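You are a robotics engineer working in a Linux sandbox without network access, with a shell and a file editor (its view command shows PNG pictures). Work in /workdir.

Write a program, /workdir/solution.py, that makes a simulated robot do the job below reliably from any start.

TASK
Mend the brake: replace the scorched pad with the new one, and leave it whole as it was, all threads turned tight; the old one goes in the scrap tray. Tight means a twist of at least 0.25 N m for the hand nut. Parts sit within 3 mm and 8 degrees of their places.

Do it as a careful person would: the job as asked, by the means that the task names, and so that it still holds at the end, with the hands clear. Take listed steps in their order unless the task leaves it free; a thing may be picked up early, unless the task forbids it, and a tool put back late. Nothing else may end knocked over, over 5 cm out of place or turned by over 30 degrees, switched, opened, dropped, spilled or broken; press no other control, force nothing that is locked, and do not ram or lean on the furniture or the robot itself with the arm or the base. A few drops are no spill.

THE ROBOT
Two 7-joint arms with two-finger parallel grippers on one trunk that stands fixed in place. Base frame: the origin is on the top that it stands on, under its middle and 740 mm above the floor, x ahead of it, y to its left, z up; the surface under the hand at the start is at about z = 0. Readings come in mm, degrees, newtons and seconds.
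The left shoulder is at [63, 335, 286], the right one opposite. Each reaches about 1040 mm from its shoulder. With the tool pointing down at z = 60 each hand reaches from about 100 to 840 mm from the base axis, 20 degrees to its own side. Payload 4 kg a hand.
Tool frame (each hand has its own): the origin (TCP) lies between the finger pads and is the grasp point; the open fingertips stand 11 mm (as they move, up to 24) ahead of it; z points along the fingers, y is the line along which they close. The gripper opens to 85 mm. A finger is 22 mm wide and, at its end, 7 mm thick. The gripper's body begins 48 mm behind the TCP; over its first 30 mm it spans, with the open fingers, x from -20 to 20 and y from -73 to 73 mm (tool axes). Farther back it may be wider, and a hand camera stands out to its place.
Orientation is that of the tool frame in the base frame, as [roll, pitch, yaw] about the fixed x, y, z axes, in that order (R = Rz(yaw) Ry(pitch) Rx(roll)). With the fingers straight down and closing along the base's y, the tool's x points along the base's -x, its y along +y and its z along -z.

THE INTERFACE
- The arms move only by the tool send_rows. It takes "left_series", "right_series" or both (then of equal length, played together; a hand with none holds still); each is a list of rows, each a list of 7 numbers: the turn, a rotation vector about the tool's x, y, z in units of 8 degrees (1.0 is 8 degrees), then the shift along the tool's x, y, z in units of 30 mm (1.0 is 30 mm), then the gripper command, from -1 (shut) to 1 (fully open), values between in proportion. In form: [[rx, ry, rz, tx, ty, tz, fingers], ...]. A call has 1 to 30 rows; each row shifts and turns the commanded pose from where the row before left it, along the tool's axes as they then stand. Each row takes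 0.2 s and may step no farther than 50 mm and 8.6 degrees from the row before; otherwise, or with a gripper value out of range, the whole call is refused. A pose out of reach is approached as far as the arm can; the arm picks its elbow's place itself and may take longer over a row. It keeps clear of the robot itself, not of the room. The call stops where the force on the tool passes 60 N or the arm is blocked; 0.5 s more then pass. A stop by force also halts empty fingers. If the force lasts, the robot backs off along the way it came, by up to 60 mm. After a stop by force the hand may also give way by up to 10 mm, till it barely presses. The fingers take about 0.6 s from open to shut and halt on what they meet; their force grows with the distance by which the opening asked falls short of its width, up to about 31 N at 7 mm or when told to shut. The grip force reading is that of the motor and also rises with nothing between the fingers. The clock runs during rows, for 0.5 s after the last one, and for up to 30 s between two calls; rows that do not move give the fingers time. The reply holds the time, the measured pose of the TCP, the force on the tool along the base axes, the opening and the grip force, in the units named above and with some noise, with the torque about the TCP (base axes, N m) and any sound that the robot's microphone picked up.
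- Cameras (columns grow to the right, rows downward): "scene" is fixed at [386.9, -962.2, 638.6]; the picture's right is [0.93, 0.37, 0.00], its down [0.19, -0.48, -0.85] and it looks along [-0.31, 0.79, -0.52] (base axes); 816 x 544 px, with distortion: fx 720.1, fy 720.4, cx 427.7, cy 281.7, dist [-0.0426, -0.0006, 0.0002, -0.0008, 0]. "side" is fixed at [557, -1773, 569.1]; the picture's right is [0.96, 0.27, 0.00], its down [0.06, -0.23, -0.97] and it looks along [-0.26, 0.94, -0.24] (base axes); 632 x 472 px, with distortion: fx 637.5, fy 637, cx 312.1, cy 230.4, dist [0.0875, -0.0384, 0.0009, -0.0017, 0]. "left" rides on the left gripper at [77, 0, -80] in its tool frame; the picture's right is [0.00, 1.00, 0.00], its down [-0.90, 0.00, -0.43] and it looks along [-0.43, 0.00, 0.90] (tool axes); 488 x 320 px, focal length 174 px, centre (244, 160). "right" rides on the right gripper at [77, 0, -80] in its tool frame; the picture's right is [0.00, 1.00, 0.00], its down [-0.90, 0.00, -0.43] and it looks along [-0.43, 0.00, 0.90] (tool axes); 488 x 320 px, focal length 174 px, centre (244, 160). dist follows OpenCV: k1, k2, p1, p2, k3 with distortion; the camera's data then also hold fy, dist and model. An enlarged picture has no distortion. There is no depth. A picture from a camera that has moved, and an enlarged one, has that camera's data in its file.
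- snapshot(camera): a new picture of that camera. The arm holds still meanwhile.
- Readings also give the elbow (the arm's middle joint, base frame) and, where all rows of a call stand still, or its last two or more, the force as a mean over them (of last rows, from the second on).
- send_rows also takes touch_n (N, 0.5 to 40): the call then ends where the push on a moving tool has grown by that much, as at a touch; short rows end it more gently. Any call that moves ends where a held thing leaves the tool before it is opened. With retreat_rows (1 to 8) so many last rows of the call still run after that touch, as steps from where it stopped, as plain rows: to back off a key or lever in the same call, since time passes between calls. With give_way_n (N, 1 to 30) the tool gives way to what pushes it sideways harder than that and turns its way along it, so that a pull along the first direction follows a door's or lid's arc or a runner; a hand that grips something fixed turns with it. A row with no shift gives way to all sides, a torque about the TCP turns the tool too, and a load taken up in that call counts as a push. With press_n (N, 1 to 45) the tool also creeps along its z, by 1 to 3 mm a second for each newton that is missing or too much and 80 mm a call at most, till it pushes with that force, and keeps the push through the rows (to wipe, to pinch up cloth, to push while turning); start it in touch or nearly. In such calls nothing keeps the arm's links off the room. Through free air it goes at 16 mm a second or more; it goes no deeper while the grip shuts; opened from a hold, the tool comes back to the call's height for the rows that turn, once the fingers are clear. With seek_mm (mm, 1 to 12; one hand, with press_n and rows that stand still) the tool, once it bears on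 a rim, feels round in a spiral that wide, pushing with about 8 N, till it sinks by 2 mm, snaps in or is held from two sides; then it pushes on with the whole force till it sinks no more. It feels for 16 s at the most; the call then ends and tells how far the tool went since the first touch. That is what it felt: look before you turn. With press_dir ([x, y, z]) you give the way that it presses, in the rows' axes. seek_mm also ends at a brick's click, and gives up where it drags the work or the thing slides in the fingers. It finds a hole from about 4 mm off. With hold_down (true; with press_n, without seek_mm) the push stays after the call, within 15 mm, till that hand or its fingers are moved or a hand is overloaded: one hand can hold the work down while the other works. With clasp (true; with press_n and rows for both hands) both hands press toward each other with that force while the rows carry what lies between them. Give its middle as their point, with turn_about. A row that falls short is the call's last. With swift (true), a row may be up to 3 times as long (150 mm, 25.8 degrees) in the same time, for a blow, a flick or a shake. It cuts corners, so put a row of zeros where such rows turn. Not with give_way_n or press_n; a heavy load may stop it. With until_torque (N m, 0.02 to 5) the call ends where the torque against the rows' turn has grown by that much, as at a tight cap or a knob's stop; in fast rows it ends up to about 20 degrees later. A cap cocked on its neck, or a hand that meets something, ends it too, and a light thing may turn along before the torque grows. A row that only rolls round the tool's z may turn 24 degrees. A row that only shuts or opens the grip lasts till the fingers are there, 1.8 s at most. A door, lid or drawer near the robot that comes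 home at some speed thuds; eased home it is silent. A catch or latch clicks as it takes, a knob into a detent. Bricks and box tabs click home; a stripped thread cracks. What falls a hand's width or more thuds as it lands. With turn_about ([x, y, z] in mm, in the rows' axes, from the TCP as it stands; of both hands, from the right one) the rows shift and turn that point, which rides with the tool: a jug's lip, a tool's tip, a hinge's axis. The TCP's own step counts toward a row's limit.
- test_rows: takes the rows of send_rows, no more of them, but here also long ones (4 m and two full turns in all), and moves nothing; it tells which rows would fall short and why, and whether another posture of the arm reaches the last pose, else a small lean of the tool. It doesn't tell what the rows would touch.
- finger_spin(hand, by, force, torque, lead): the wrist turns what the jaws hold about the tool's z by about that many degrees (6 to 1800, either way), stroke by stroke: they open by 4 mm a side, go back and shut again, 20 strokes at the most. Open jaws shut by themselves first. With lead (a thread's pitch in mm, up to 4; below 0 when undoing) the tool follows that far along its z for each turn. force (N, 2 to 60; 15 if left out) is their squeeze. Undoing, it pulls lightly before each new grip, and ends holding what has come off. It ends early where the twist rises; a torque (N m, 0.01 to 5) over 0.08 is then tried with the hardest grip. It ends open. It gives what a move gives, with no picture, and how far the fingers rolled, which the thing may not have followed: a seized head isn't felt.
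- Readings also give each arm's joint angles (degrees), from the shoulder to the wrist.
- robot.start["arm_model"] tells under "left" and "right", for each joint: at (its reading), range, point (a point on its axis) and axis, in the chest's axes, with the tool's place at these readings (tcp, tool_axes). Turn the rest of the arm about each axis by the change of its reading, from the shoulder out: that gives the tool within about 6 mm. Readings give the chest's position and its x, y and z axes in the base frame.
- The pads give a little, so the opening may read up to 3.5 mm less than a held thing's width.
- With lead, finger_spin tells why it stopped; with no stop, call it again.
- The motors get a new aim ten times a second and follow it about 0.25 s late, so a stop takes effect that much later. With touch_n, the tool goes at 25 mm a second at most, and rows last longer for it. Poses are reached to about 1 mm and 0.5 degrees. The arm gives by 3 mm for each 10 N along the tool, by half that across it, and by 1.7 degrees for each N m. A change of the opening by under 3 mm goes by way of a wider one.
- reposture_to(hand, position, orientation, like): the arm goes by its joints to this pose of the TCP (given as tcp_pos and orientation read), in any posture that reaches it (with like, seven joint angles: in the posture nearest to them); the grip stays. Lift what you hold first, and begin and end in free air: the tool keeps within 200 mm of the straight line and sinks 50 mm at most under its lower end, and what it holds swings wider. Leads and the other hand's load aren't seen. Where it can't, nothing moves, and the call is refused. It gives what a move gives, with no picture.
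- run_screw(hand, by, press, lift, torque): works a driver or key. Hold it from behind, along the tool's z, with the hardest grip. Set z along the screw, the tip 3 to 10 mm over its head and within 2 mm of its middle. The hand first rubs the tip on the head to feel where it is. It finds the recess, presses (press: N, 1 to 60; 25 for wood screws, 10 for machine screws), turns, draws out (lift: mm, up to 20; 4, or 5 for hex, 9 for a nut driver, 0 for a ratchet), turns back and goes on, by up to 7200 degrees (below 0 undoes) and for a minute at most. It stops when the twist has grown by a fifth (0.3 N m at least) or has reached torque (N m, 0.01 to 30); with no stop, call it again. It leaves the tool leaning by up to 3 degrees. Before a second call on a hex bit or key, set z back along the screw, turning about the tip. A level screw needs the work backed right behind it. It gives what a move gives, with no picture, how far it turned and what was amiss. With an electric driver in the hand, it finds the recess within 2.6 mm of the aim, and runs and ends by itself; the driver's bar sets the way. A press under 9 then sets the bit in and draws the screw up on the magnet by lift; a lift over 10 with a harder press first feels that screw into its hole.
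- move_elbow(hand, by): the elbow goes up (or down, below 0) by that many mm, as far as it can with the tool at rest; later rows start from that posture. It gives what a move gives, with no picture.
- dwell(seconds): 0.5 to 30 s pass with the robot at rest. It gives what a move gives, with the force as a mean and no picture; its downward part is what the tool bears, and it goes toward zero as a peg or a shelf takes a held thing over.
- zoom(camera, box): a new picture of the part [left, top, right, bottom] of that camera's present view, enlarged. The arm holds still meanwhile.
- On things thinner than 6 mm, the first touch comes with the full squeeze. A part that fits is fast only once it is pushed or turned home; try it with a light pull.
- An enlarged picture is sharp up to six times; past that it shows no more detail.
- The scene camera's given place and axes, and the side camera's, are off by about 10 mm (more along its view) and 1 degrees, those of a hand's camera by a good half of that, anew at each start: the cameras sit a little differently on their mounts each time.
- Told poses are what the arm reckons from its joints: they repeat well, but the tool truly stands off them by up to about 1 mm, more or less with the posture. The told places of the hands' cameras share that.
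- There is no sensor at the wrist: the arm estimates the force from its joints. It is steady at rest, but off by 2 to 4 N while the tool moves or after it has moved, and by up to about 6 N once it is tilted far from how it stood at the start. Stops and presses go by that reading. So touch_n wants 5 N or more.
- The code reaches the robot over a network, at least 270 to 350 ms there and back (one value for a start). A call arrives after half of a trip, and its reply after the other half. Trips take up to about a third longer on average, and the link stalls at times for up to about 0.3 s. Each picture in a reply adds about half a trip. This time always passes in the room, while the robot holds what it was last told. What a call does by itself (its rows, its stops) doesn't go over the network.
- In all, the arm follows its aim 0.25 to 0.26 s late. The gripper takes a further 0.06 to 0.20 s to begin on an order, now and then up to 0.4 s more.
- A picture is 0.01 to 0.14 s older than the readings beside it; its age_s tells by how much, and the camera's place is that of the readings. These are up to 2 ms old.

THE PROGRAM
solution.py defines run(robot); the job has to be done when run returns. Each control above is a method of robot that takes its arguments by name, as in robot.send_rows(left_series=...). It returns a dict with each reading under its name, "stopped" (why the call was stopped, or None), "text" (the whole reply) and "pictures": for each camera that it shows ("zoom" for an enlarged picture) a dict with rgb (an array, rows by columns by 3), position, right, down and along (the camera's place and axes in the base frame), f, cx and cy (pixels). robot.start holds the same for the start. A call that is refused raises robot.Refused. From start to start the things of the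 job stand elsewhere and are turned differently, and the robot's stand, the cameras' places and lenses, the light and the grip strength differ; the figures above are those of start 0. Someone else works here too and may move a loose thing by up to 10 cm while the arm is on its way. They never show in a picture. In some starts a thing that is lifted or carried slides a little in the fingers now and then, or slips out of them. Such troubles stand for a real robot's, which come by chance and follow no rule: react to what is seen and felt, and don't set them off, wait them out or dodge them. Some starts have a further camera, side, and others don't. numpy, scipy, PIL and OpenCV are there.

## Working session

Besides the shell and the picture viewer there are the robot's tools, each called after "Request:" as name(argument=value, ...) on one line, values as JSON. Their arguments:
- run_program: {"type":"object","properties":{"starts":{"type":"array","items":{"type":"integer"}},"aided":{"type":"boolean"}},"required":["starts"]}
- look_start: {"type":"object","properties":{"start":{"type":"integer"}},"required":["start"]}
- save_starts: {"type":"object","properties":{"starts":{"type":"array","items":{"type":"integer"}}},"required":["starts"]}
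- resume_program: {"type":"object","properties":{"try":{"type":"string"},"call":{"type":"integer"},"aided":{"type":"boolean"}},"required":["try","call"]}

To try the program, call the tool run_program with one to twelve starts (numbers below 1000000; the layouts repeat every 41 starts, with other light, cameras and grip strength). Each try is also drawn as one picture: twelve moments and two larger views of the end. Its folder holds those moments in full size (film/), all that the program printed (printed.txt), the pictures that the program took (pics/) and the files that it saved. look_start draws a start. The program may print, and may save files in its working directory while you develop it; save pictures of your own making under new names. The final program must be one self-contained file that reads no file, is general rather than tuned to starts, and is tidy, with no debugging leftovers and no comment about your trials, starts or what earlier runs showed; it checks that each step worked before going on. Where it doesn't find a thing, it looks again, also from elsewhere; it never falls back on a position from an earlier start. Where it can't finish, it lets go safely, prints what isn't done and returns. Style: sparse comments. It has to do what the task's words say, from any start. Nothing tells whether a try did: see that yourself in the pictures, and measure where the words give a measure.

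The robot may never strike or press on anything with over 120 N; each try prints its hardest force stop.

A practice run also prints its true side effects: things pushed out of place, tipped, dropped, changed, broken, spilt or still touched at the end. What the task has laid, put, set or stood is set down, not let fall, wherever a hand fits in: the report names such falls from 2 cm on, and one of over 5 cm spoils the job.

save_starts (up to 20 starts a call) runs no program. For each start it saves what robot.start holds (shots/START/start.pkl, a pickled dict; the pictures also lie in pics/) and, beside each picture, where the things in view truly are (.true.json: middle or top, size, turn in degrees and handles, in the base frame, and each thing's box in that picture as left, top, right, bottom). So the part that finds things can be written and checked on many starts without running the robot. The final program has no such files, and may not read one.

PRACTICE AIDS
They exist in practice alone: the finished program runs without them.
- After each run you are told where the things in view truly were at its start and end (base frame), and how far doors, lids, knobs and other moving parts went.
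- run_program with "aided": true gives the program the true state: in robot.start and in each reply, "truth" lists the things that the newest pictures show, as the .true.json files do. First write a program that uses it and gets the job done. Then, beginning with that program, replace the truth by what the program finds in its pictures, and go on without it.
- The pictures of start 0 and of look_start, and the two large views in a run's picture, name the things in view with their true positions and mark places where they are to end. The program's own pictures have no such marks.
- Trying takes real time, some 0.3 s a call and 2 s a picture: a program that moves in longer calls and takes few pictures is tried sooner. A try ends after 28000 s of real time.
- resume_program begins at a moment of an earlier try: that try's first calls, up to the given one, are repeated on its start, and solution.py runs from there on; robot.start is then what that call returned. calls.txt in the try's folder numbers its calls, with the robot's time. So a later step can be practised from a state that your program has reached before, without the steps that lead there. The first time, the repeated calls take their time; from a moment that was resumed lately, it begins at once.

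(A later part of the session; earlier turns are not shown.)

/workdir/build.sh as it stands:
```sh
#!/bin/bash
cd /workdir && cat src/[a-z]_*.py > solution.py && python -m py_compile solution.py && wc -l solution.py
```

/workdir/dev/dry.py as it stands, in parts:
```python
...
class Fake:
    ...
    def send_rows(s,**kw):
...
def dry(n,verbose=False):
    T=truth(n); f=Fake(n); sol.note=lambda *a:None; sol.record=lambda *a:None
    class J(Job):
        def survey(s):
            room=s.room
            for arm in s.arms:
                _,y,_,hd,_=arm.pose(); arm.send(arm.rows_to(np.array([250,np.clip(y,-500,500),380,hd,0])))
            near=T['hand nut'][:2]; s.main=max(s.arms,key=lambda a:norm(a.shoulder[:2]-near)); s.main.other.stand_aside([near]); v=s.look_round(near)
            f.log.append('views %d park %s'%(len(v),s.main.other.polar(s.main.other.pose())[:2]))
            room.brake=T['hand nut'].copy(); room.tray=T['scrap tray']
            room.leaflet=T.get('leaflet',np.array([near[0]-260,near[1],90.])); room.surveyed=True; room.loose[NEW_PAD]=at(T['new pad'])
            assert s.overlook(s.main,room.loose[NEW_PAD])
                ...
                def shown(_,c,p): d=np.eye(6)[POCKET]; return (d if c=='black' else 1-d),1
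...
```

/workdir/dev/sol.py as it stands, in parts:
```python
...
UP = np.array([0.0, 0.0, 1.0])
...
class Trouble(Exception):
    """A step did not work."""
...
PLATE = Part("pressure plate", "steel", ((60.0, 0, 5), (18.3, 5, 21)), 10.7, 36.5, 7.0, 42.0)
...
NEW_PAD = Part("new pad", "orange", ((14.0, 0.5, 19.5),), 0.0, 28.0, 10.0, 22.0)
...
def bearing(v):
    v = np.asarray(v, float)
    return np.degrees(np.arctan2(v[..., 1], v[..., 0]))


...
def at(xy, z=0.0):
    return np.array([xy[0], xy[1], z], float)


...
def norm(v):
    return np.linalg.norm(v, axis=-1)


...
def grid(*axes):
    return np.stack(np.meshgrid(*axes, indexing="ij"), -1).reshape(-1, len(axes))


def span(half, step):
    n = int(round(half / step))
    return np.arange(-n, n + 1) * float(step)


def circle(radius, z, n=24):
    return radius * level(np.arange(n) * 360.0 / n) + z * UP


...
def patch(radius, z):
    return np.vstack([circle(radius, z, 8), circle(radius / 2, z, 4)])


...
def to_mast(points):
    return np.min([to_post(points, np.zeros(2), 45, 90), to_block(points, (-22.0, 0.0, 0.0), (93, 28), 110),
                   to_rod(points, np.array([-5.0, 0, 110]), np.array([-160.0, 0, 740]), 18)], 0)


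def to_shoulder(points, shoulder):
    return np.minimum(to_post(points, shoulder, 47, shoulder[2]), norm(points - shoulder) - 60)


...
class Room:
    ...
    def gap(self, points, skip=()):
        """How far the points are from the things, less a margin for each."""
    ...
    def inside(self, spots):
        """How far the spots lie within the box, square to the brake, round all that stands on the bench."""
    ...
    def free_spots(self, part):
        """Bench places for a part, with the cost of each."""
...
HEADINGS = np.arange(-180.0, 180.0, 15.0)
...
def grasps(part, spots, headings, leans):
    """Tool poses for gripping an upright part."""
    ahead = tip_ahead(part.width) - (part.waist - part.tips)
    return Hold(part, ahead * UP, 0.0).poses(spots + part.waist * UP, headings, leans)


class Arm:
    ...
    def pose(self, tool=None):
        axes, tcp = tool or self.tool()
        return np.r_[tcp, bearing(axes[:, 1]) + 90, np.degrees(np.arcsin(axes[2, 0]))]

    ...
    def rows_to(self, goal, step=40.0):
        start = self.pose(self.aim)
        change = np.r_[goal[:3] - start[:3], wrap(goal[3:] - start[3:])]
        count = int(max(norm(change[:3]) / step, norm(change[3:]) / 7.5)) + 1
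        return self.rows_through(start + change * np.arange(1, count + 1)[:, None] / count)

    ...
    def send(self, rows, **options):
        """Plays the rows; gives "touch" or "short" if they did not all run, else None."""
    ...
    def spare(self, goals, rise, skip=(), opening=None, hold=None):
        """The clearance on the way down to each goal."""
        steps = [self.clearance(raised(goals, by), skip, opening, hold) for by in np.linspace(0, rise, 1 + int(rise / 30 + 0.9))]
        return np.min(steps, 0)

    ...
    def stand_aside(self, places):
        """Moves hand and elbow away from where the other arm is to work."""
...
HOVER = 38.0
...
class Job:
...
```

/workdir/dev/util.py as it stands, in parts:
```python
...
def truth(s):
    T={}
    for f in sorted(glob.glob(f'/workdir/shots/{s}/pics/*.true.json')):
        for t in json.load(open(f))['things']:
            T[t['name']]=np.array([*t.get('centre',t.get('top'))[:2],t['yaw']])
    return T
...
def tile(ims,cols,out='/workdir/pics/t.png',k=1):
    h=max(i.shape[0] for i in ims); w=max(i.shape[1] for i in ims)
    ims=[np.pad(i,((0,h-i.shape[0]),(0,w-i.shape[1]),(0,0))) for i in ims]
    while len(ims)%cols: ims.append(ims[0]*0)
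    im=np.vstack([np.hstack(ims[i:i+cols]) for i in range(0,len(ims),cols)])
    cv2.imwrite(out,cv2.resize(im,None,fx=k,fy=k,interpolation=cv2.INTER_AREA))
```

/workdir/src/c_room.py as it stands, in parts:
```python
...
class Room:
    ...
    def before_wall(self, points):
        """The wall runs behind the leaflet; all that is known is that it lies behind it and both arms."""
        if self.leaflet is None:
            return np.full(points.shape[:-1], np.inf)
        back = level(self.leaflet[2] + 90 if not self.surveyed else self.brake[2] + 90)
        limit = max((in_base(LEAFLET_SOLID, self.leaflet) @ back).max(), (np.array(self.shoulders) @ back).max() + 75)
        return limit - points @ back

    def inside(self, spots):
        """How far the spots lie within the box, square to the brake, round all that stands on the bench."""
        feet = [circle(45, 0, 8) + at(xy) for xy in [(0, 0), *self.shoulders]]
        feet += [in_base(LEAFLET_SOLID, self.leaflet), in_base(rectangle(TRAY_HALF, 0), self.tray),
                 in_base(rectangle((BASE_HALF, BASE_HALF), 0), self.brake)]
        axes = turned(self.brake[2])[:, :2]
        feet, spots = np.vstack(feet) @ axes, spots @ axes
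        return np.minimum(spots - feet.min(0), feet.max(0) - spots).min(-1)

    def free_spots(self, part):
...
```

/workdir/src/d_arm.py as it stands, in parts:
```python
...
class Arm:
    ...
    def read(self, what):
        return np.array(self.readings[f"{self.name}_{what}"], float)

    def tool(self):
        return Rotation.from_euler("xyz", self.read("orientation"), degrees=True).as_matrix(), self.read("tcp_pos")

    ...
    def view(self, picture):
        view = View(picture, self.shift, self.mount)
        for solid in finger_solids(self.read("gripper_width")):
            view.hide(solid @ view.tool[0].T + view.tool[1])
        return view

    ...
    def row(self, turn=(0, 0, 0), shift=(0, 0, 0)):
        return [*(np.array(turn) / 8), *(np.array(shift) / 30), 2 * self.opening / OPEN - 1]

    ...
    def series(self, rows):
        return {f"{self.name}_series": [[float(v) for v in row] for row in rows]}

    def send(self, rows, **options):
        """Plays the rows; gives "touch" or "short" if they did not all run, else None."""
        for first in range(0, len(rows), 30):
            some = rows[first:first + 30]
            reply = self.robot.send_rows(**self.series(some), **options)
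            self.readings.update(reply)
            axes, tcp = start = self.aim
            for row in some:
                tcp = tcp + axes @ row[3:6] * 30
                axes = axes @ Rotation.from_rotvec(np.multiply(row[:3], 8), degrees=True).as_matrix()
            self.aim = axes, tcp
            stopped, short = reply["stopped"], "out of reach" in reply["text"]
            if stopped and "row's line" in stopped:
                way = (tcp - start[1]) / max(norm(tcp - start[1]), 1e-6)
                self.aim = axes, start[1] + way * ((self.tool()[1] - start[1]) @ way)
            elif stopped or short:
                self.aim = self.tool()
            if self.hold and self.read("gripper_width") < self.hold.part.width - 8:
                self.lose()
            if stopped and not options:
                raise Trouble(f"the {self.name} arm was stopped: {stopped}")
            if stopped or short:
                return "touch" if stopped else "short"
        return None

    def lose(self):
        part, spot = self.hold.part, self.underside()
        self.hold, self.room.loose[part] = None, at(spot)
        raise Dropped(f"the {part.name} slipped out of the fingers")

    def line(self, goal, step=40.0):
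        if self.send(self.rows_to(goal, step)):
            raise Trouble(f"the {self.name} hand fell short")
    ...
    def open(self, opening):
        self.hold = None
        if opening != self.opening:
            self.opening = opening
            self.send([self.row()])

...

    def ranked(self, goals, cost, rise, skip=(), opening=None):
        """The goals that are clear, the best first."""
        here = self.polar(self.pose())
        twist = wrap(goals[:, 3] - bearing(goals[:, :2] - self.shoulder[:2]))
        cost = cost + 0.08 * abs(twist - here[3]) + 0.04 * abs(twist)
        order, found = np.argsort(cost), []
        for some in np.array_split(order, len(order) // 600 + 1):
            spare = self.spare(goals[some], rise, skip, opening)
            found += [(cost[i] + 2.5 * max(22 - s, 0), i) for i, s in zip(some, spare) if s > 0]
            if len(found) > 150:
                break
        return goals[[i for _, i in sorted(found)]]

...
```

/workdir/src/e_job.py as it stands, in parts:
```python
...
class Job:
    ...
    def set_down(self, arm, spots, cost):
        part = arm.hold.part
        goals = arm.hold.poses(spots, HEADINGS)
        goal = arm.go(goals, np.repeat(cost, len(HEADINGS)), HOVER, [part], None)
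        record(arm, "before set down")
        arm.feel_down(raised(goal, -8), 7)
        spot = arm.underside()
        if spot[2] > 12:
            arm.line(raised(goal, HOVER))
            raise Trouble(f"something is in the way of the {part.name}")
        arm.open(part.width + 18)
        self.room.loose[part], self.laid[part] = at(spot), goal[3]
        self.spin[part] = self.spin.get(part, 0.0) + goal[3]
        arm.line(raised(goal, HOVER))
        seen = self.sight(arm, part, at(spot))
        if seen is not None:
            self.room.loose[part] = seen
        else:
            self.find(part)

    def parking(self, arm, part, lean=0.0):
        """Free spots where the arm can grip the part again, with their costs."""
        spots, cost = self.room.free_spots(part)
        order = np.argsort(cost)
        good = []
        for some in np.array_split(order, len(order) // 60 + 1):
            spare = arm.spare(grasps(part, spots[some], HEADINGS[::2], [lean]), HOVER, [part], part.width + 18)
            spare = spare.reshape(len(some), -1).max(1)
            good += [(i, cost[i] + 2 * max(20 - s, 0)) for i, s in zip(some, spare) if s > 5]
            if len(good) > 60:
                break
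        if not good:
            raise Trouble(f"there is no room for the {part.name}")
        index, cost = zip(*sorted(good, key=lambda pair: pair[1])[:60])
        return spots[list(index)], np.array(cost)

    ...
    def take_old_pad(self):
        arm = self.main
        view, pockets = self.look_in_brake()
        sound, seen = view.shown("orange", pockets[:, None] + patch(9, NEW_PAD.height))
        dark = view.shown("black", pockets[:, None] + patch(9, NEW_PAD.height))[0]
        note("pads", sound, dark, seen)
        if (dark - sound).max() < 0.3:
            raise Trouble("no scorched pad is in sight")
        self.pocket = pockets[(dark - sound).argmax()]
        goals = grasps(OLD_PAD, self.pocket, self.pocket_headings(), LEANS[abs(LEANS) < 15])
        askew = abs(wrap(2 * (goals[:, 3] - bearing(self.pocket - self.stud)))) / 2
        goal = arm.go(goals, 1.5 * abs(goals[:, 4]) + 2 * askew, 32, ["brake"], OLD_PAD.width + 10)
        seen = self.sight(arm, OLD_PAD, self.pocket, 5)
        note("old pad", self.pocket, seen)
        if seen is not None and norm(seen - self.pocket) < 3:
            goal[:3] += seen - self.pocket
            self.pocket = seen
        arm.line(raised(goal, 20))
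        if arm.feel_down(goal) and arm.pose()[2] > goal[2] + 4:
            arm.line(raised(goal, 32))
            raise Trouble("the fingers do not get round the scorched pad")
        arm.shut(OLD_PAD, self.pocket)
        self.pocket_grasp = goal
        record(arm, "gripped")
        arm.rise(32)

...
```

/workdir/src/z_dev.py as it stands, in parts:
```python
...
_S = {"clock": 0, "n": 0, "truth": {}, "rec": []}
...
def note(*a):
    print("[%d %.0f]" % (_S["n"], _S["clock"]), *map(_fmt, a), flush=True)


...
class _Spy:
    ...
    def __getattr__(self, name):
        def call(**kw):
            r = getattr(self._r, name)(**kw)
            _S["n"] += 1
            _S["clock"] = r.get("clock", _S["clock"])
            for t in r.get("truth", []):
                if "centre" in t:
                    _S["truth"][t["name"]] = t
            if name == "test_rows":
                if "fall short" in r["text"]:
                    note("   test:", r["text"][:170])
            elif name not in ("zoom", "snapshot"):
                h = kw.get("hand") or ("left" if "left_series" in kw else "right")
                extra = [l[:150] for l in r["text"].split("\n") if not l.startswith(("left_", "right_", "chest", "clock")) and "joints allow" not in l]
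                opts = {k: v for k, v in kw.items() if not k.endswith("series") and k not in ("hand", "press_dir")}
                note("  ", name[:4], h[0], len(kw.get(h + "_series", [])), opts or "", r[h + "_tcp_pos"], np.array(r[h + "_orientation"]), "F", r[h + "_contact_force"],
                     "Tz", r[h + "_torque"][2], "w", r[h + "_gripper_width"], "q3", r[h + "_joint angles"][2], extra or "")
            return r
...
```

```bash
cd /workdir && python - <<'E'
p='src/d_arm.py'; s=open(p).read()
s=s.replace('''    def ranked(self, goals''','''    def detour(self, spots):
        """The cost of places that the mast cuts off from this arm."""
        return 400.0 * (np.sign(self.shoulder[1]) * bearing(spots[:, :2] - self.shoulder[:2]) < -106)

    def ranked(self, goals''')
s=s.replace("cost = cost + 0.08 * abs(twist - here[3]) + 0.04 * abs(twist)","cost = cost + 0.08 * abs(twist - here[3]) + 0.04 * abs(twist) + self.detour(goals)")
s=s.replace('''            if self.hold and self.read("gripper_width") < self.hold.part.width - 8:
                self.lose()
''','''            if self.hold and self.read("gripper_width") < self.hold.part.width - 8:
                self.lose()
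''')
s=s.replace('''        self.hold, self.room.loose[part] = None, at(spot)
''','''        self.hold, self.room.loose[part] = None, at(spot)
        dropped(self, part, spot)
        self.robot.send_rows(**self.series([self.row()]))
        self.aim = self.tool()
''')
s=s.replace('''        if self.leaflet is None:
            return np.full(points.shape[:-1], np.inf)
''','')
open(p,'w').write(s)
p='src/c_room.py'; s=open(p).read()
s=s.replace('''            return np.full(points.shape[:-1], np.inf)
''','''            return points[..., 0] + 300
''')
open(p,'w').write(s)
p='src/e_job.py'; s=open(p).read()
s=s.replace('''        order = np.argsort(cost)
        good = []''','''        cost = cost + arm.detour(spots)
        order = np.argsort(cost)
        good = []''')
s=s.replace('''        dark = view.shown("black", pockets[:, None] + patch(9, NEW_PAD.height))[0]
        note("pads", sound, dark, seen)
        if (dark - sound).max() < 0.3:
            raise Trouble("no scorched pad is in sight")
        self.pocket = pockets[(dark - sound).argmax()]''','''        note("pads", sound, seen)
        if np.sort(sound)[1] - sound.min() < 0.3:
            raise Trouble("no scorched pad is in sight")
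        self.pocket = pockets[sound.argmin()]''')
s=s.replace("if spot[2] > 12:","if spot[2] > 6:")
open(p,'w').write(s)
p='src/z_dev.py'; s=open(p).read()
s=s.replace('''    print("[%d %.0f]" % (_S["n"], _S["clock"]), *map(_fmt, a), flush=True)
''','''    _print("[%d %.0f]" % (_S["n"], _S["clock"]), *map(_fmt, a), file=_log, flush=True)


_print, _log = print, open("log.txt", "w")


def print(*a):
    note("PRINT", *a)
    _print("[%d]" % _S["n"], *[str(x)[-300:] for x in a])


def dropped(arm, part, spot):
    arm.robot.dwell(seconds=1.5)
    for c in (arm.name, "scene"):
        arm.robot.snapshot(camera=c)
    t = _S["truth"].get(part.name)
    note("DROP", part.name, "from", spot, "truth", t and (t["centre"], t["foot_top_z"], t["tilt"], t["yaw"]))
''')
s=s.replace('''                if "centre" in t:
''','''                if "centre" in t:
                    old = _S["truth"].get(t["name"])
                    if old and t["name"] != "pad" and norm(np.subtract(old["centre"], t["centre"])) > 8 and max(old["foot_top_z"][0], t["foot_top_z"][0]) < 2:
                        note("MOVED", t["name"], old["centre"], t["centre"], old["yaw"], t["yaw"], "last seen", old["n"])
                    t["n"] = _S["n"]
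''')
open(p,'w').write(s)
E
sed -i 's/sol.record=lambda \*a:None/sol.record=lambda *a:None; sol.dropped=sol.record/' dev/dry.py
./build.sh; cd dev;  python dry.py "[0,3,17,20,39,21,1,13,18,33,36]" 2>&1 | cut -c1-260
```

```text
1603 solution.py
0 FAIL take off the pressure plate: the left arm finds no way there 182s cpu 7 views 3 park [ 480. -100.]; swing 140; l:nut [ -14 -107]; l:collar [ -44 -227]; l:spring [ 276 -177]
3 FAIL take off the pressure plate: the left arm finds no way there 167s cpu 7 views 3 park [480. -80.]; swing 180; l:nut [150 -10]; l:collar [ 190 -170]; l:spring [ 180 -270]
17 FAIL take off the pressure plate: the left arm finds no way there 200s cpu 9 views 3 park [ 480. -100.]; swing 100; l:nut [120 -70]; l:collar [ 170 -370]; l:spring [ -20 -200]
20 FAIL take off the pressure plate: the left arm finds no way there 172s cpu 8 views 3 park [480. -80.]; swing 180; l:nut [ 190 -200]; l:collar [ 180 -280]; l:spring [ -50 -280]
39 FAIL take off the pressure plate: the left arm finds no way there 167s cpu 7 views 3 park [480. -80.]; swing 180; l:nut [ 190 -150]; l:collar [ 180 -270]; l:spring [200 -80]
21 ok 359s cpu 3 views 3 park [480. -70.]; swing 180; l:nut [ -49 -221]; l:collar [ 201 -341]; l:spring [ 401 -211]; l:plate [ 231 -211]; lean 6 tray 5
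1 ok 407s cpu 7 views 3 park [ 480. -120.]; swing 180; l:nut [ -18 -213]; l:collar [ 362 -243]; l:spring [ -28 -143]; l:plate [  92 -143]; lean 0 tray 7; r:pad [ 302 -193]
13 ok 393s cpu 8 views 3 park [ 480. -120.]; swing 180; l:nut [ 192 -103]; l:collar [ 382 -273]; l:spring [ 322 -203]; l:plate [  82 -153]; lean 0 tray 33; r:pad [ 262 -143]
18 ok 392s cpu 7 views 3 park [ 480. -120.]; swing 180; l:nut [ 212 -103]; l:collar [ 362 -243]; l:spring [152 -53]; l:plate [  82 -153]; lean 0 tray 15; r:pad [ 302 -193]
33 ok 395s cpu 3 views 3 park [ 480. -120.]; swing 180; l:nut [ 212 -103]; l:collar [ 292 -173]; l:spring [152 -53]; l:plate [  82 -153]; lean 0 tray 15; r:pad [ 342 -233]
36 ok 389s cpu 7 views 3 park [ 480. -120.]; swing 180; l:nut [ 192 -103]; l:collar [ 322 -203]; l:spring [ 262 -143]; l:plate [  82 -153]; lean 0 tray 7; r:pad [ 372 -233]
```

```bash
cd /workdir/dev && cat > mapv.py <<'E'
from dry import *
import dry as D
def mp(job,part,lean=0.0):
    room=job.room; arm=job.main
    im=np.full((560,560,3),255,np.uint8); P=lambda p:(int(280-p[1]/2.5),int(340-p[0]/2.5))
    g=np.pad(grid(np.arange(-500,800,10.),span(690,10)),((0,0),(0,1)))
    ins=room.inside(g)>0; gap=np.min([room.gap(g+5*UP),to_mast(g+5*UP)]+[to_shoulder(g,s) for s in room.shoulders],0)
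    for p,i,a in zip(g,ins,gap): cv2.circle(im,P(p),2,(60,60,60) if a<0 else (225,225,225) if i else (255,255,255),-1)
    spots,cost=room.free_spots(part)
    sp=np.concatenate([arm.spare(grasps(part,s,HEADINGS[::2],[lean]),HOVER,[part],part.width+18).reshape(len(s),-1).max(1) for s in np.array_split(spots,len(spots)//60+1)])
    for p,s,d in zip(spots,sp,arm.detour(spots)): cv2.circle(im,P(p),2,(0,0,255) if s<5 else (255,0,255) if d else (0,200,0),-1)
    return im
ims=[]
for n in eval(sys.argv[1]):
    T=truth(n); f=Fake(n); sol.note=lambda *a:None
    job=Job(f); f.job=job; room=job.room
    for arm in job.arms:
        _,y,_,hd,_=arm.pose(); arm.send(arm.rows_to(np.array([250,np.clip(y,-500,500),380,hd,0])))
    near=T['hand nut'][:2]; job.main=max(job.arms,key=lambda a:norm(a.shoulder[:2]-near)); job.main.other.stand_aside([near])
    room.brake=T['hand nut'].copy(); room.tray=T['scrap tray']; room.leaflet=T.get('leaflet',np.array([near[0]-260,near[1],90.])); room.surveyed=True; room.loose[NEW_PAD]=at(T['new pad'])
    ims.append(mp(job,PLATE))
tile(ims,3,'/tmp/t.png',0.8)
E
python mapv.py "[0,3,17,20,39,21]"
```

```text
(no output)
```

View /tmp/t.png

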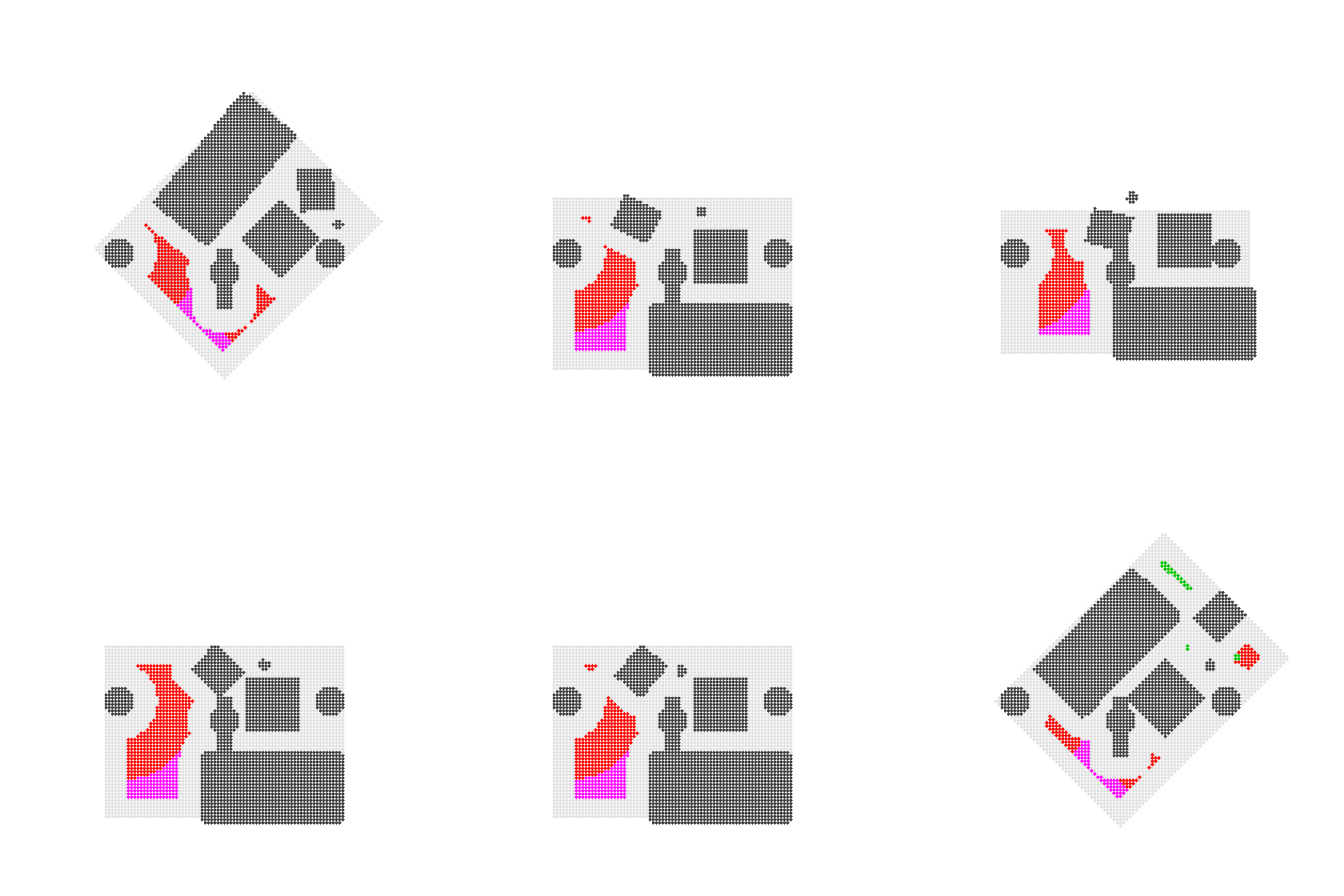

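```bash
cd /workdir && python - <<'E'
p='src/c_room.py'; s=open(p).read()
s=s.replace('''        return np.minimum(spots - feet.min(0), feet.max(0) - spots).min(-1)
''','''        mid = at(self.brake) @ axes  # TEMP
        return np.minimum(spots - mid - [-600, -250], mid + [600, 450] - spots).min(-1)
''')
open(p,'w').write(s)
E
./build.sh; cd dev;  python dry.py "[0,3,17,20,26,39,21]" 2>&1 | cut -c1-260
```

```text
1604 solution.py
0 ok 409s cpu 8 views 3 park [ 480. -100.]; swing 140; l:nut [ -14 -107]; l:collar [ 376 -267]; l:spring [ 276 -177]; l:plate [ -64 -257]; lean 0 tray 0; l:pad [ 226 -117]
3 ok 349s cpu 5 views 3 park [480. -80.]; swing 180; l:nut [ 190 -170]; l:collar [170 -20]; l:spring [240 -40]; l:plate [ 210 -300]; lean 0 tray 7
17 ok 399s cpu 5 views 3 park [ 480. -100.]; swing 100; l:nut [ 200 -340]; l:collar [ 270 -320]; l:spring [ 230 -100]; l:plate [ 280 -200]; lean 0 tray 0
20 ok 354s cpu 6 views 3 park [480. -80.]; swing 180; l:nut [ 210 -180]; l:collar [230 -80]; l:spring [220 120]; l:plate [ 210 -300]; lean 0 tray 0
26 ok 374s cpu 6 views 3 park [480. -80.]; swing 180; l:nut [ 190 -160]; l:collar [ 250 -110]; l:spring [140  80]; l:plate [ 210 -300]; lean 0 tray 0; l:pad [ 260 -180]
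39 ok 354s cpu 4 views 3 park [480. -80.]; swing 180; l:nut [ 190 -150]; l:collar [210 -70]; l:spring [230   0]; l:plate [ 210 -300]; lean 0 tray 0
21 ok 359s cpu 3 views 3 park [480. -70.]; swing 180; l:nut [ 201 -211]; l:collar [ 201 -341]; l:spring [ 261 -201]; l:plate [ -69 -251]; lean 6 tray 5
```

Request:
run_program(starts=[0,1,3,5,8,11,12,13,17,19,21,28], aided=true)

```text
start 0: the program ran to its end; ended at 205 s after 86 calls; force stops 0; side effects: fb nut is still touched; picture: runs/013_start0/film.png
truly, at the start (base frame, mm): new pad middle [150.0, -355.0, 10.0], turned 147.0 degrees; pad middle [137.0, -208.0, 32.0], turned -45.0 degrees; pressure plate middle [106.0, -177.0, 52.0], turned -45.0 degrees; brake spring middle [106.0, -177.0, 73.0], turned -45.0 degrees; thrust collar middle [106.0, -177.0, 88.0], turned -45.0 degrees; hand nut middle [106.0, -177.0, 102.0], turned -45.0 degrees; scorched pad middle [95.0, -219.0, 32.0], turned -45.0 degrees; scrap tray top [259.0, -286.0, 4.0], turned -175.0 degrees; leaflet middle [323.0, -2.0, 133.0], turned -39.0 degrees
truly, at the end (base frame, mm): new pad middle [150.0, -355.0, 10.0], turned 147.0 degrees; pad middle [137.0, -208.0, 32.0], turned -45.0 degrees; pressure plate middle [106.0, -177.0, 53.0], turned -45.0 degrees; brake spring middle [106.0, -177.0, 73.0], turned -45.0 degrees; thrust collar middle [106.0, -177.0, 88.0], turned -45.0 degrees; hand nut middle [-14.0, -107.0, 41.0], turned -101.0 degrees; scorched pad middle [95.0, -219.0, 32.0], turned -45.0 degrees; scrap tray top [259.0, -286.0, 4.0], turned -175.0 degrees; scrap tray middle [259.0, -286.0, 15.0], turned -175.0 degrees; leaflet middle [323.0, -2.0, 133.0], turned -39.0 degrees
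[71] something is in the way of the hand nut (attempt 1 of 4)
[76] something is in the way of the hand nut (attempt 2 of 4)
[81] something is in the way of the hand nut (attempt 3 of 4)
[86] something is in the way of the hand nut (attempt 4 of 4)
[86] Not done: take off the hand nut, and what follows it (something is in the way of the hand nut).

start 1: the program ran to its end; ended at 546 s after 254 calls; force stops 0; side effects: none; picture: runs/013_start1/film.png
truly, at the start (base frame, mm): new pad middle [446.0, -549.0, 10.0], turned -177.0 degrees; pad middle [243.0, -314.0, 32.0], turned -45.0 degrees; pad middle [255.0, -272.0, 32.0], turned -45.0 degrees; pad middle [223.0, -240.0, 32.0], turned -45.0 degrees; pad middle [181.0, -252.0, 32.0], turned -45.0 degrees; pressure plate middle [212.0, -283.0, 52.0], turned -45.0 degrees; brake spring middle [212.0, -283.0, 73.0], turned -45.0 degrees; thrust collar middle [212.0, -283.0, 88.0], turned -45.0 degrees; hand nut middle [212.0, -283.0, 102.0], turned -45.0 degrees; scorched pad middle [201.0, -325.0, 32.0], turned -45.0 degrees; scrap tray top [343.0, -363.0, 4.0], turned 52.0 degrees; leaflet middle [412.0, -86.0, 133.0], turned -30.0 degrees; scrap tray middle [343.0, -363.0, 15.0], turned 52.0 degrees
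truly, at the end (base frame, mm): new pad middle [200.0, -326.0, 32.0], turned -117.0 degrees; pad middle [243.0, -314.0, 32.0], turned -45.0 degrees; pad middle [255.0, -272.0, 32.0], turned -45.0 degrees; pad middle [224.0, -240.0, 32.0], turned -45.0 degrees; pad middle [181.0, -252.0, 32.0], turned -45.0 degrees; pad middle [170.0, -294.0, 32.0], turned -45.0 degrees; pressure plate middle [212.0, -283.0, 52.0], turned -44.0 degrees; brake spring middle [213.0, -283.0, 73.0], turned -44.0 degrees; thrust collar middle [212.0, -282.0, 88.0], turned -47.0 degrees; hand nut middle [212.0, -283.0, 102.0], turned -80.0 degrees; scorched pad middle [333.0, -349.0, 14.0], turned -16.0 degrees; scrap tray top [343.0, -363.0, 4.0], turned 52.0 degrees; scrap tray middle [343.0, -363.0, 15.0], turned 52.0 degrees; leaflet middle [412.0, -86.0, 133.0], turned -30.0 degrees
[254] The brake is mended.

start 3: the program ran to its end; ended at 478 s after 230 calls; force stops 0; side effects: none; picture: runs/013_start3/film.png
truly, at the start (base frame, mm): new pad middle [188.0, -91.0, 10.0], turned 75.0 degrees; pad middle [50.0, -106.0, 32.0], turned 90.0 degrees; pad middle [12.0, -128.0, 32.0], turned 90.0 degrees; pad middle [88.0, -172.0, 32.0], turned 90.0 degrees; pressure plate middle [50.0, -150.0, 52.0], turned 90.0 degrees; brake spring middle [50.0, -150.0, 73.0], turned 90.0 degrees; thrust collar middle [50.0, -150.0, 88.0], turned 90.0 degrees; hand nut middle [50.0, -150.0, 102.0], turned 90.0 degrees; scorched pad middle [88.0, -128.0, 32.0], turned 90.0 degrees; scrap tray top [167.0, 112.0, 4.0], turned 65.0 degrees
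truly, at the end (base frame, mm): new pad middle [88.0, -128.0, 32.0], turned 75.0 degrees; pad middle [50.0, -106.0, 32.0], turned 90.0 degrees; pad middle [12.0, -128.0, 32.0], turned 90.0 degrees; pad middle [88.0, -172.0, 32.0], turned 90.0 degrees; pressure plate middle [50.0, -150.0, 52.0], turned 89.0 degrees; brake spring middle [50.0, -149.0, 73.0], turned 89.0 degrees; thrust collar middle [50.0, -150.0, 88.0], turned 90.0 degrees; hand nut middle [50.0, -150.0, 102.0], turned 50.0 degrees; scorched pad middle [170.0, 95.0, 14.0], turned 105.0 degrees; scrap tray top [167.0, 112.0, 4.0], turned 65.0 degrees; leaflet middle [-207.0, -55.0, 133.0], turned 76.0 degrees; scrap tray middle [167.0, 112.0, 15.0], turned 65.0 degrees
[230] The brake is mended.

start 5: the program ran to its end; ended at 352 s after 226 calls; force stops 0; side effects: none; picture: runs/013_start5/film.png
truly, at the start (base frame, mm): new pad middle [270.0, -402.0, 10.0], turned 105.0 degrees; pad middle [243.0, -314.0, 32.0], turned -45.0 degrees; pad middle [255.0, -272.0, 32.0], turned -45.0 degrees; pad middle [223.0, -240.0, 32.0], turned -45.0 degrees; pad middle [181.0, -252.0, 32.0], turned -45.0 degrees; pressure plate middle [212.0, -283.0, 52.0], turned -45.0 degrees; brake spring middle [212.0, -283.0, 73.0], turned -45.0 degrees; thrust collar middle [212.0, -283.0, 88.0], turned -45.0 degrees; hand nut middle [212.0, -283.0, 102.0], turned -45.0 degrees; scorched pad middle [201.0, -325.0, 32.0], turned -45.0 degrees; scrap tray top [370.0, -511.0, 4.0], turned 14.0 degrees; leaflet middle [340.0, -122.0, 133.0], turned -36.0 degrees; scrap tray middle [370.0, -511.0, 15.0], turned 14.0 degrees
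truly, at the end (base frame, mm): new pad middle [270.0, -402.0, 10.0], turned 105.0 degrees; pad middle [243.0, -314.0, 32.0], turned -45.0 degrees; pad middle [255.0, -272.0, 32.0], turned -45.0 degrees; pad middle [223.0, -240.0, 32.0], turned -45.0 degrees; pad middle [181.0, -252.0, 32.0], turned -45.0 degrees; pressure plate middle [212.0, -283.0, 53.0], turned -45.0 degrees; brake spring middle [212.0, -283.0, 73.0], turned -41.0 degrees; thrust collar middle [142.0, -171.0, 5.0], turned -105.0 degrees; hand nut middle [-46.0, -251.0, 9.0], turned -76.0 degrees; scorched pad middle [201.0, -325.0, 32.0], turned -45.0 degrees; scrap tray top [370.0, -511.0, 4.0], turned 14.0 degrees; leaflet middle [340.0, -122.0, 133.0], turned -36.0 degrees
[94] the brake spring slipped out of the fingers (attempt 1 of 4)
[138] the brake spring is not to be found (attempt 2 of 4)
[182] the brake spring is not to be found (attempt 3 of 4)
[226] the brake spring is not to be found (attempt 4 of 4)
[226] Not done: take off the brake spring, and what follows it (the brake spring is not to be found).

start 8: the program ran to its end; ended at 612 s after 278 calls; force stops 0; side effects: none; picture: runs/013_start8/film.png
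truly, at the start (base frame, mm): new pad middle [3.0, -109.0, 10.0], turned 116.0 degrees; pad middle [150.0, 6.0, 32.0], turned -90.0 degrees; pad middle [150.0, 94.0, 32.0], turned -90.0 degrees; pad middle [112.0, 72.0, 32.0], turned -90.0 degrees; pressure plate middle [150.0, 50.0, 52.0], turned -90.0 degrees; brake spring middle [150.0, 50.0, 73.0], turned -90.0 degrees; thrust collar middle [150.0, 50.0, 88.0], turned -90.0 degrees; hand nut middle [150.0, 50.0, 102.0], turned -90.0 degrees; scorched pad middle [112.0, 28.0, 32.0], turned -90.0 degrees; scrap tray top [113.0, -116.0, 4.0], turned -173.0 degrees; leaflet middle [490.0, 19.0, 133.0], turned -85.0 degrees
truly, at the end (base frame, mm): new pad middle [111.0, 28.0, 32.0], turned -109.0 degrees; pad middle [150.0, 6.0, 32.0], turned -90.0 degrees; pad middle [150.0, 94.0, 32.0], turned -90.0 degrees; pad middle [112.0, 72.0, 32.0], turned -90.0 degrees; pressure plate middle [150.0, 50.0, 52.0], turned -101.0 degrees; brake spring middle [150.0, 50.0, 73.0], turned -86.0 degrees; thrust collar middle [150.0, 50.0, 88.0], turned -87.0 degrees; hand nut middle [150.0, 50.0, 102.0], turned 43.0 degrees; scorched pad middle [116.0, -113.0, 14.0], turned -62.0 degrees; scrap tray top [113.0, -116.0, 4.0], turned -173.0 degrees; scrap tray middle [113.0, -116.0, 15.0], turned -173.0 degrees; leaflet middle [490.0, 19.0, 133.0], turned -85.0 degrees
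[180] the pressure plate does not go down the shaft (attempt 1 of 4)
[187] the pressure plate does not go down the shaft (attempt 2 of 4)
[194] the pressure plate does not go down the shaft (attempt 3 of 4)
[278] The brake is mended.

start 11: the program ran to its end; ended at 247 s after 127 calls; force stops 0; side effects: fb plate is still touched; picture: runs/013_start11/film.png
truly, at the start (base frame, mm): new pad middle [176.0, -457.0, 10.0], turned 138.0 degrees; pad middle [208.0, -279.0, 32.0], turned -45.0 degrees; pad middle [188.0, -205.0, 32.0], turned -45.0 degrees; pad middle [146.0, -216.0, 32.0], turned -45.0 degrees; pad middle [134.0, -259.0, 32.0], turned -45.0 degrees; pressure plate middle [177.0, -248.0, 52.0], turned -45.0 degrees; brake spring middle [177.0, -248.0, 73.0], turned -45.0 degrees; thrust collar middle [177.0, -248.0, 88.0], turned -45.0 degrees; hand nut middle [177.0, -248.0, 102.0], turned -45.0 degrees; scorched pad middle [165.0, -290.0, 32.0], turned -45.0 degrees; scrap tray top [308.0, -368.0, 4.0], turned 25.0 degrees; leaflet middle [421.0, -115.0, 133.0], turned -57.0 degrees; scrap tray middle [308.0, -368.0, 15.0], turned 25.0 degrees
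truly, at the end (base frame, mm): new pad middle [176.0, -457.0, 10.0], turned 138.0 degrees; pad middle [208.0, -279.0, 32.0], turned -45.0 degrees; pad middle [219.0, -236.0, 32.0], turned -45.0 degrees; pad middle [188.0, -205.0, 32.0], turned -45.0 degrees; pad middle [146.0, -216.0, 32.0], turned -45.0 degrees; pad middle [134.0, -259.0, 32.0], turned -45.0 degrees; pressure plate middle [18.0, -148.0, 46.0], turned -52.0 degrees; brake spring middle [148.0, -18.0, 10.0], turned -60.0 degrees; thrust collar middle [197.0, -77.0, 5.0], turned -60.0 degrees; hand nut middle [79.0, -121.0, 9.0], turned -14.0 degrees; scorched pad middle [165.0, -290.0, 32.0], turned -45.0 degrees; scrap tray top [308.0, -368.0, 4.0], turned 25.0 degrees; scrap tray middle [308.0, -368.0, 15.0], turned 25.0 degrees; leaflet middle [421.0, -115.0, 133.0], turned -57.0 degrees
[112] something is in the way of the pressure plate (attempt 1 of 4)
[117] something is in the way of the pressure plate (attempt 2 of 4)
[122] something is in the way of the pressure plate (attempt 3 of 4)
[127] something is in the way of the pressure plate (attempt 4 of 4)
[127] Not done: take off the pressure plate, and what follows it (something is in the way of the pressure plate).

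start 12: the program ran to its end; ended at 297 s after 153 calls; force stops 0; side effects: none; picture: runs/013_start12/film.png
truly, at the start (base frame, mm): new pad middle [227.0, 22.0, 10.0], turned -146.0 degrees; pad middle [150.0, 106.0, 32.0], turned -90.0 degrees; pad middle [188.0, 128.0, 32.0], turned -90.0 degrees; pad middle [150.0, 194.0, 32.0], turned -90.0 degrees; pad middle [112.0, 172.0, 32.0], turned -90.0 degrees; pressure plate middle [150.0, 150.0, 52.0], turned -90.0 degrees; brake spring middle [150.0, 150.0, 73.0], turned -90.0 degrees; thrust collar middle [150.0, 150.0, 88.0], turned -90.0 degrees; hand nut middle [150.0, 150.0, 102.0], turned -90.0 degrees; scorched pad middle [112.0, 128.0, 32.0], turned -90.0 degrees; scrap tray top [210.0, -150.0, 4.0], turned -90.0 degrees; leaflet middle [476.0, 195.0, 133.0], turned -77.0 degrees; scrap tray middle [210.0, -150.0, 15.0], turned -90.0 degrees
truly, at the end (base frame, mm): new pad middle [112.0, 128.0, 32.0], turned -175.0 degrees; pad middle [150.0, 106.0, 32.0], turned -90.0 degrees; pad middle [188.0, 128.0, 32.0], turned -90.0 degrees; pad middle [188.0, 172.0, 32.0], turned -90.0 degrees; pad middle [150.0, 194.0, 32.0], turned -90.0 degrees; pad middle [112.0, 172.0, 32.0], turned -90.0 degrees; pressure plate middle [221.0, 392.0, 11.0], turned -108.0 degrees; brake spring middle [160.0, 9.0, 10.0], turned -119.0 degrees; thrust collar middle [10.0, 141.0, 5.0], turned -73.0 degrees; hand nut middle [289.0, 159.0, 9.0], turned 74.0 degrees; scorched pad middle [212.0, -149.0, 14.0], turned -121.0 degrees; scrap tray top [210.0, -150.0, 4.0], turned -90.0 degrees; leaflet middle [476.0, 195.0, 133.0], turned -77.0 degrees
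[153] the pressure plate is out of reach (attempt 1 of 4)
[153] the pressure plate is out of reach (attempt 2 of 4)
[153] the pressure plate is out of reach (attempt 3 of 4)
[153] the pressure plate is out of reach (attempt 4 of 4)
[153] Not done: put back the pressure plate, and what follows it (the pressure plate is out of reach).

start 13: the program ran to its end; ended at 102 s after 85 calls; force stops 0; side effects: none; picture: runs/013_start13/film.png
truly, at the start (base frame, mm): new pad middle [256.0, -526.0, 10.0], turned 86.0 degrees; pad middle [243.0, -314.0, 32.0], turned -45.0 degrees; pad middle [255.0, -272.0, 32.0], turned -45.0 degrees; pressure plate middle [212.0, -283.0, 52.0], turned -45.0 degrees; brake spring middle [212.0, -283.0, 73.0], turned -45.0 degrees; thrust collar middle [212.0, -283.0, 88.0], turned -45.0 degrees; hand nut middle [212.0, -283.0, 102.0], turned -45.0 degrees; scorched pad middle [201.0, -325.0, 32.0], turned -45.0 degrees; scrap tray top [467.0, -453.0, 4.0], turned -45.0 degrees; leaflet middle [389.0, -47.0, 133.0], turned -44.0 degrees; scrap tray middle [467.0, -453.0, 15.0], turned -45.0 degrees
truly, at the end (base frame, mm): new pad middle [256.0, -526.0, 10.0], turned 86.0 degrees; pad middle [243.0, -314.0, 32.0], turned -45.0 degrees; pad middle [255.0, -272.0, 32.0], turned -45.0 degrees; pressure plate middle [212.0, -283.0, 52.0], turned -45.0 degrees; brake spring middle [212.0, -283.0, 73.0], turned -45.0 degrees; thrust collar middle [212.0, -283.0, 88.0], turned -45.0 degrees; hand nut middle [212.0, -283.0, 102.0], turned -45.0 degrees; scorched pad middle [201.0, -325.0, 32.0], turned -45.0 degrees; scrap tray top [467.0, -453.0, 4.0], turned -45.0 degrees; leaflet middle [389.0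, -47.0, 133.0], turned -44.0 degrees; scrap tray middle [467.0, -453.0, 15.0], turned -45.0 degrees
[61] the new pad is not to be found (attempt 1 of 4)
[69] the right arm finds no way there (attempt 2 of 4)
[77] the right arm finds no way there (attempt 3 of 4)
[85] the right arm finds no way there (attempt 4 of 4)
[85] Not done: find the things, and what follows it (the right arm finds no way there).

start 17: the program ran to its end; ended at 561 s after 269 calls; force stops 0; side effects: none; picture: runs/013_start17/film.png
truly, at the start (base frame, mm): new pad middle [234.0, -37.0, 10.0], turned 59.0 degrees; pad middle [100.0, -156.0, 32.0], turned 90.0 degrees; pad middle [62.0, -178.0, 32.0], turned 90.0 degrees; pressure plate middle [100.0, -200.0, 52.0], turned 90.0 degrees; brake spring middle [100.0, -200.0, 73.0], turned 90.0 degrees; thrust collar middle [100.0, -200.0, 88.0], turned 90.0 degrees; hand nut middle [100.0, -200.0, 102.0], turned 90.0 degrees; scorched pad middle [138.0, -178.0, 32.0], turned 90.0 degrees; scrap tray top [134.0, 35.0, 4.0], turned -103.0 degrees
truly, at the end (base frame, mm): new pad middle [138.0, -178.0, 32.0], turned 132.0 degrees; pad middle [100.0, -156.0, 32.0], turned 90.0 degrees; pad middle [62.0, -178.0, 32.0], turned 90.0 degrees; pad middle [62.0, -222.0, 32.0], turned 90.0 degrees; pad middle [138.0, -222.0, 32.0], turned 90.0 degrees; pressure plate middle [100.0, -200.0, 52.0], turned 89.0 degrees; brake spring middle [101.0, -200.0, 73.0], turned 89.0 degrees; thrust collar middle [100.0, -200.0, 88.0], turned 89.0 degrees; hand nut middle [100.0, -200.0, 102.0], turned 87.0 degrees; scorched pad middle [131.0, 33.0, 14.0], turned 102.0 degrees; scrap tray top [134.0, 35.0, 4.0], turned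 -103.0 degrees; leaflet middle [-140.0, -295.0, 133.0], turned 85.0 degrees; scrap tray middle [134.0, 35.0, 15.0], turned -103.0 degrees
[269] The brake is mended.

start 19: the program ran to its end; ended at 500 s after 233 calls; force stops 0; side effects: none; picture: runs/013_start19/film.png
truly, at the start (base frame, mm): new pad middle [46.0, -190.0, 10.0], turned 178.0 degrees; pad middle [188.0, -28.0, 32.0], turned -90.0 degrees; pad middle [150.0, -6.0, 32.0], turned -90.0 degrees; pad middle [112.0, -28.0, 32.0], turned -90.0 degrees; pressure plate middle [150.0, -50.0, 52.0], turned -90.0 degrees; brake spring middle [150.0, -50.0, 73.0], turned -90.0 degrees; thrust collar middle [150.0, -50.0, 88.0], turned -90.0 degrees; hand nut middle [150.0, -50.0, 102.0], turned -90.0 degrees; scrap tray top [205.0, -235.0, 4.0], turned 10.0 degrees; leaflet middle [466.0, -34.0, 133.0], turned -100.0 degrees
truly, at the end (base frame, mm): new pad middle [111.0, -72.0, 32.0], turned -144.0 degrees; pad middle [150.0, -94.0, 32.0], turned -90.0 degrees; pad middle [188.0, -72.0, 32.0], turned -90.0 degrees; pad middle [189.0, -28.0, 32.0], turned -90.0 degrees; pad middle [150.0, -6.0, 32.0], turned -90.0 degrees; pad middle [112.0, -28.0, 32.0], turned -94.0 degrees; pressure plate middle [150.0, -50.0, 52.0], turned -90.0 degrees; brake spring middle [151.0, -50.0, 73.0], turned -88.0 degrees; thrust collar middle [150.0, -50.0, 88.0], turned -92.0 degrees; hand nut middle [150.0, -50.0, 102.0], turned 46.0 degrees; scorched pad middle [207.0, -233.0, 14.0], turned -75.0 degrees; scrap tray top [205.0, -235.0, 4.0], turned 10.0 degrees; scrap tray middle [205.0, -235.0, 15.0], turned 10.0 degrees; leaflet middle [466.0, -34.0, 133.0], turned -100.0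 degrees
[233] The brake is mended.

start 21: the program ran to its end; ended at 506 s after 234 calls; force stops 0; side effects: none; picture: runs/013_start21/film.png
truly, at the start (base frame, mm): new pad middle [174.0, -279.0, 10.0], turned 152.0 degrees; pad middle [102.0, -173.0, 32.0], turned -45.0 degrees; pad middle [40.0, -110.0, 32.0], turned -45.0 degrees; pad middle [28.0, -153.0, 32.0], turned -45.0 degrees; pressure plate middle [71.0, -141.0, 52.0], turned -45.0 degrees; brake spring middle [71.0, -141.0, 73.0], turned -45.0 degrees; thrust collar middle [71.0, -141.0, 88.0], turned -45.0 degrees; hand nut middle [71.0, -141.0, 102.0], turned -45.0 degrees; scorched pad middle [59.0, -184.0, 32.0], turned -45.0 degrees; scrap tray top [325.0, -311.0, 4.0], turned -45.0 degrees; scrap tray middle [325.0, -311.0, 15.0], turned -45.0 degrees; leaflet middle [242.0, 40.0, 133.0], turned -44.0 degrees
truly, at the end (base frame, mm): new pad middle [59.0, -184.0, 32.0], turned 136.0 degrees; pad middle [102.0, -173.0, 32.0], turned -45.0 degrees; pad middle [113.0, -130.0, 32.0], turned -45.0 degrees; pad middle [40.0, -110.0, 32.0], turned -45.0 degrees; pad middle [28.0, -153.0, 32.0], turned -45.0 degrees; pressure plate middle [71.0, -142.0, 52.0], turned -45.0 degrees; brake spring middle [71.0, -142.0, 73.0], turned -45.0 degrees; thrust collar middle [71.0, -142.0, 88.0], turned -44.0 degrees; hand nut middle [71.0, -141.0, 102.0], turned 117.0 degrees; scorched pad middle [326.0, -308.0, 14.0], turned -15.0 degrees; scrap tray top [325.0, -311.0, 4.0], turned -45.0 degrees; leaflet middle [242.0, 40.0, 133.0], turned -44.0 degrees; scrap tray middle [325.0, -311.0, 15.0], turned -45.0 degrees
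[234] The brake is mended.

start 28: the program ran to its end; ended at 283 s after 147 calls; force stops 0; side effects: fb pad0 is still touched; picture: runs/013_start28/film.png
truly, at the start (base frame, mm): new pad middle [2.0, 123.0, 10.0], turned -84.0 degrees; pad middle [181.0, 252.0, 32.0], turned -135.0 degrees; pad middle [223.0, 240.0, 32.0], turned -135.0 degrees; pad middle [243.0, 314.0, 32.0], turned -135.0 degrees; pad middle [201.0, 325.0, 32.0], turned -135.0 degrees; pressure plate middle [212.0, 283.0, 52.0], turned -135.0 degrees; brake spring middle [212.0, 283.0, 73.0], turned -135.0 degrees; thrust collar middle [212.0, 283.0, 88.0], turned -135.0 degrees; hand nut middle [212.0, 283.0, 102.0], turned -135.0 degrees; scorched pad middle [170.0, 294.0, 32.0], turned -135.0 degrees; scrap tray top [112.0, 151.0, 4.0], turned 47.0 degrees; leaflet middle [488.0, 147.0, 133.0], turned -129.0 degrees; scrap tray middle [112.0, 151.0, 15.0], turned 47.0 degrees
truly, at the end (base frame, mm): new pad middle [2.0, 124.0, 48.0], turned -84.0 degrees; pad middle [181.0, 252.0, 32.0], turned -135.0 degrees; pad middle [223.0, 240.0, 32.0], turned -135.0 degrees; pad middle [254.0, 272.0, 32.0], turned -135.0 degrees; pad middle [243.0, 314.0, 32.0], turned -135.0 degrees; pad middle [201.0, 325.0, 32.0], turned -135.0 degrees; pressure plate middle [181.0, -6.0, 11.0], turned -141.0 degrees; brake spring middle [382.0, 293.0, 10.0], turned -180.0 degrees; thrust collar middle [302.0, 183.0, 5.0], turned -135.0 degrees; hand nut middle [242.0, 115.0, 9.0], turned -134.0 degrees; scorched pad middle [113.0, 152.0, 14.0], turned -135.0 degrees; scrap tray top [112.0, 151.0, 4.0], turned 47.0 degrees; scrap tray middle [112.0, 151.0, 15.0],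 turned 47.0 degrees
[138] the right arm finds no way there (attempt 1 of 4)
[141] the right arm finds no way there (attempt 2 of 4)
[144] the right arm finds no way there (attempt 3 of 4)
[147] the right arm finds no way there (attempt 4 of 4)
[147] Not done: fit the new pad, and what follows it (the right arm finds no way there).
```

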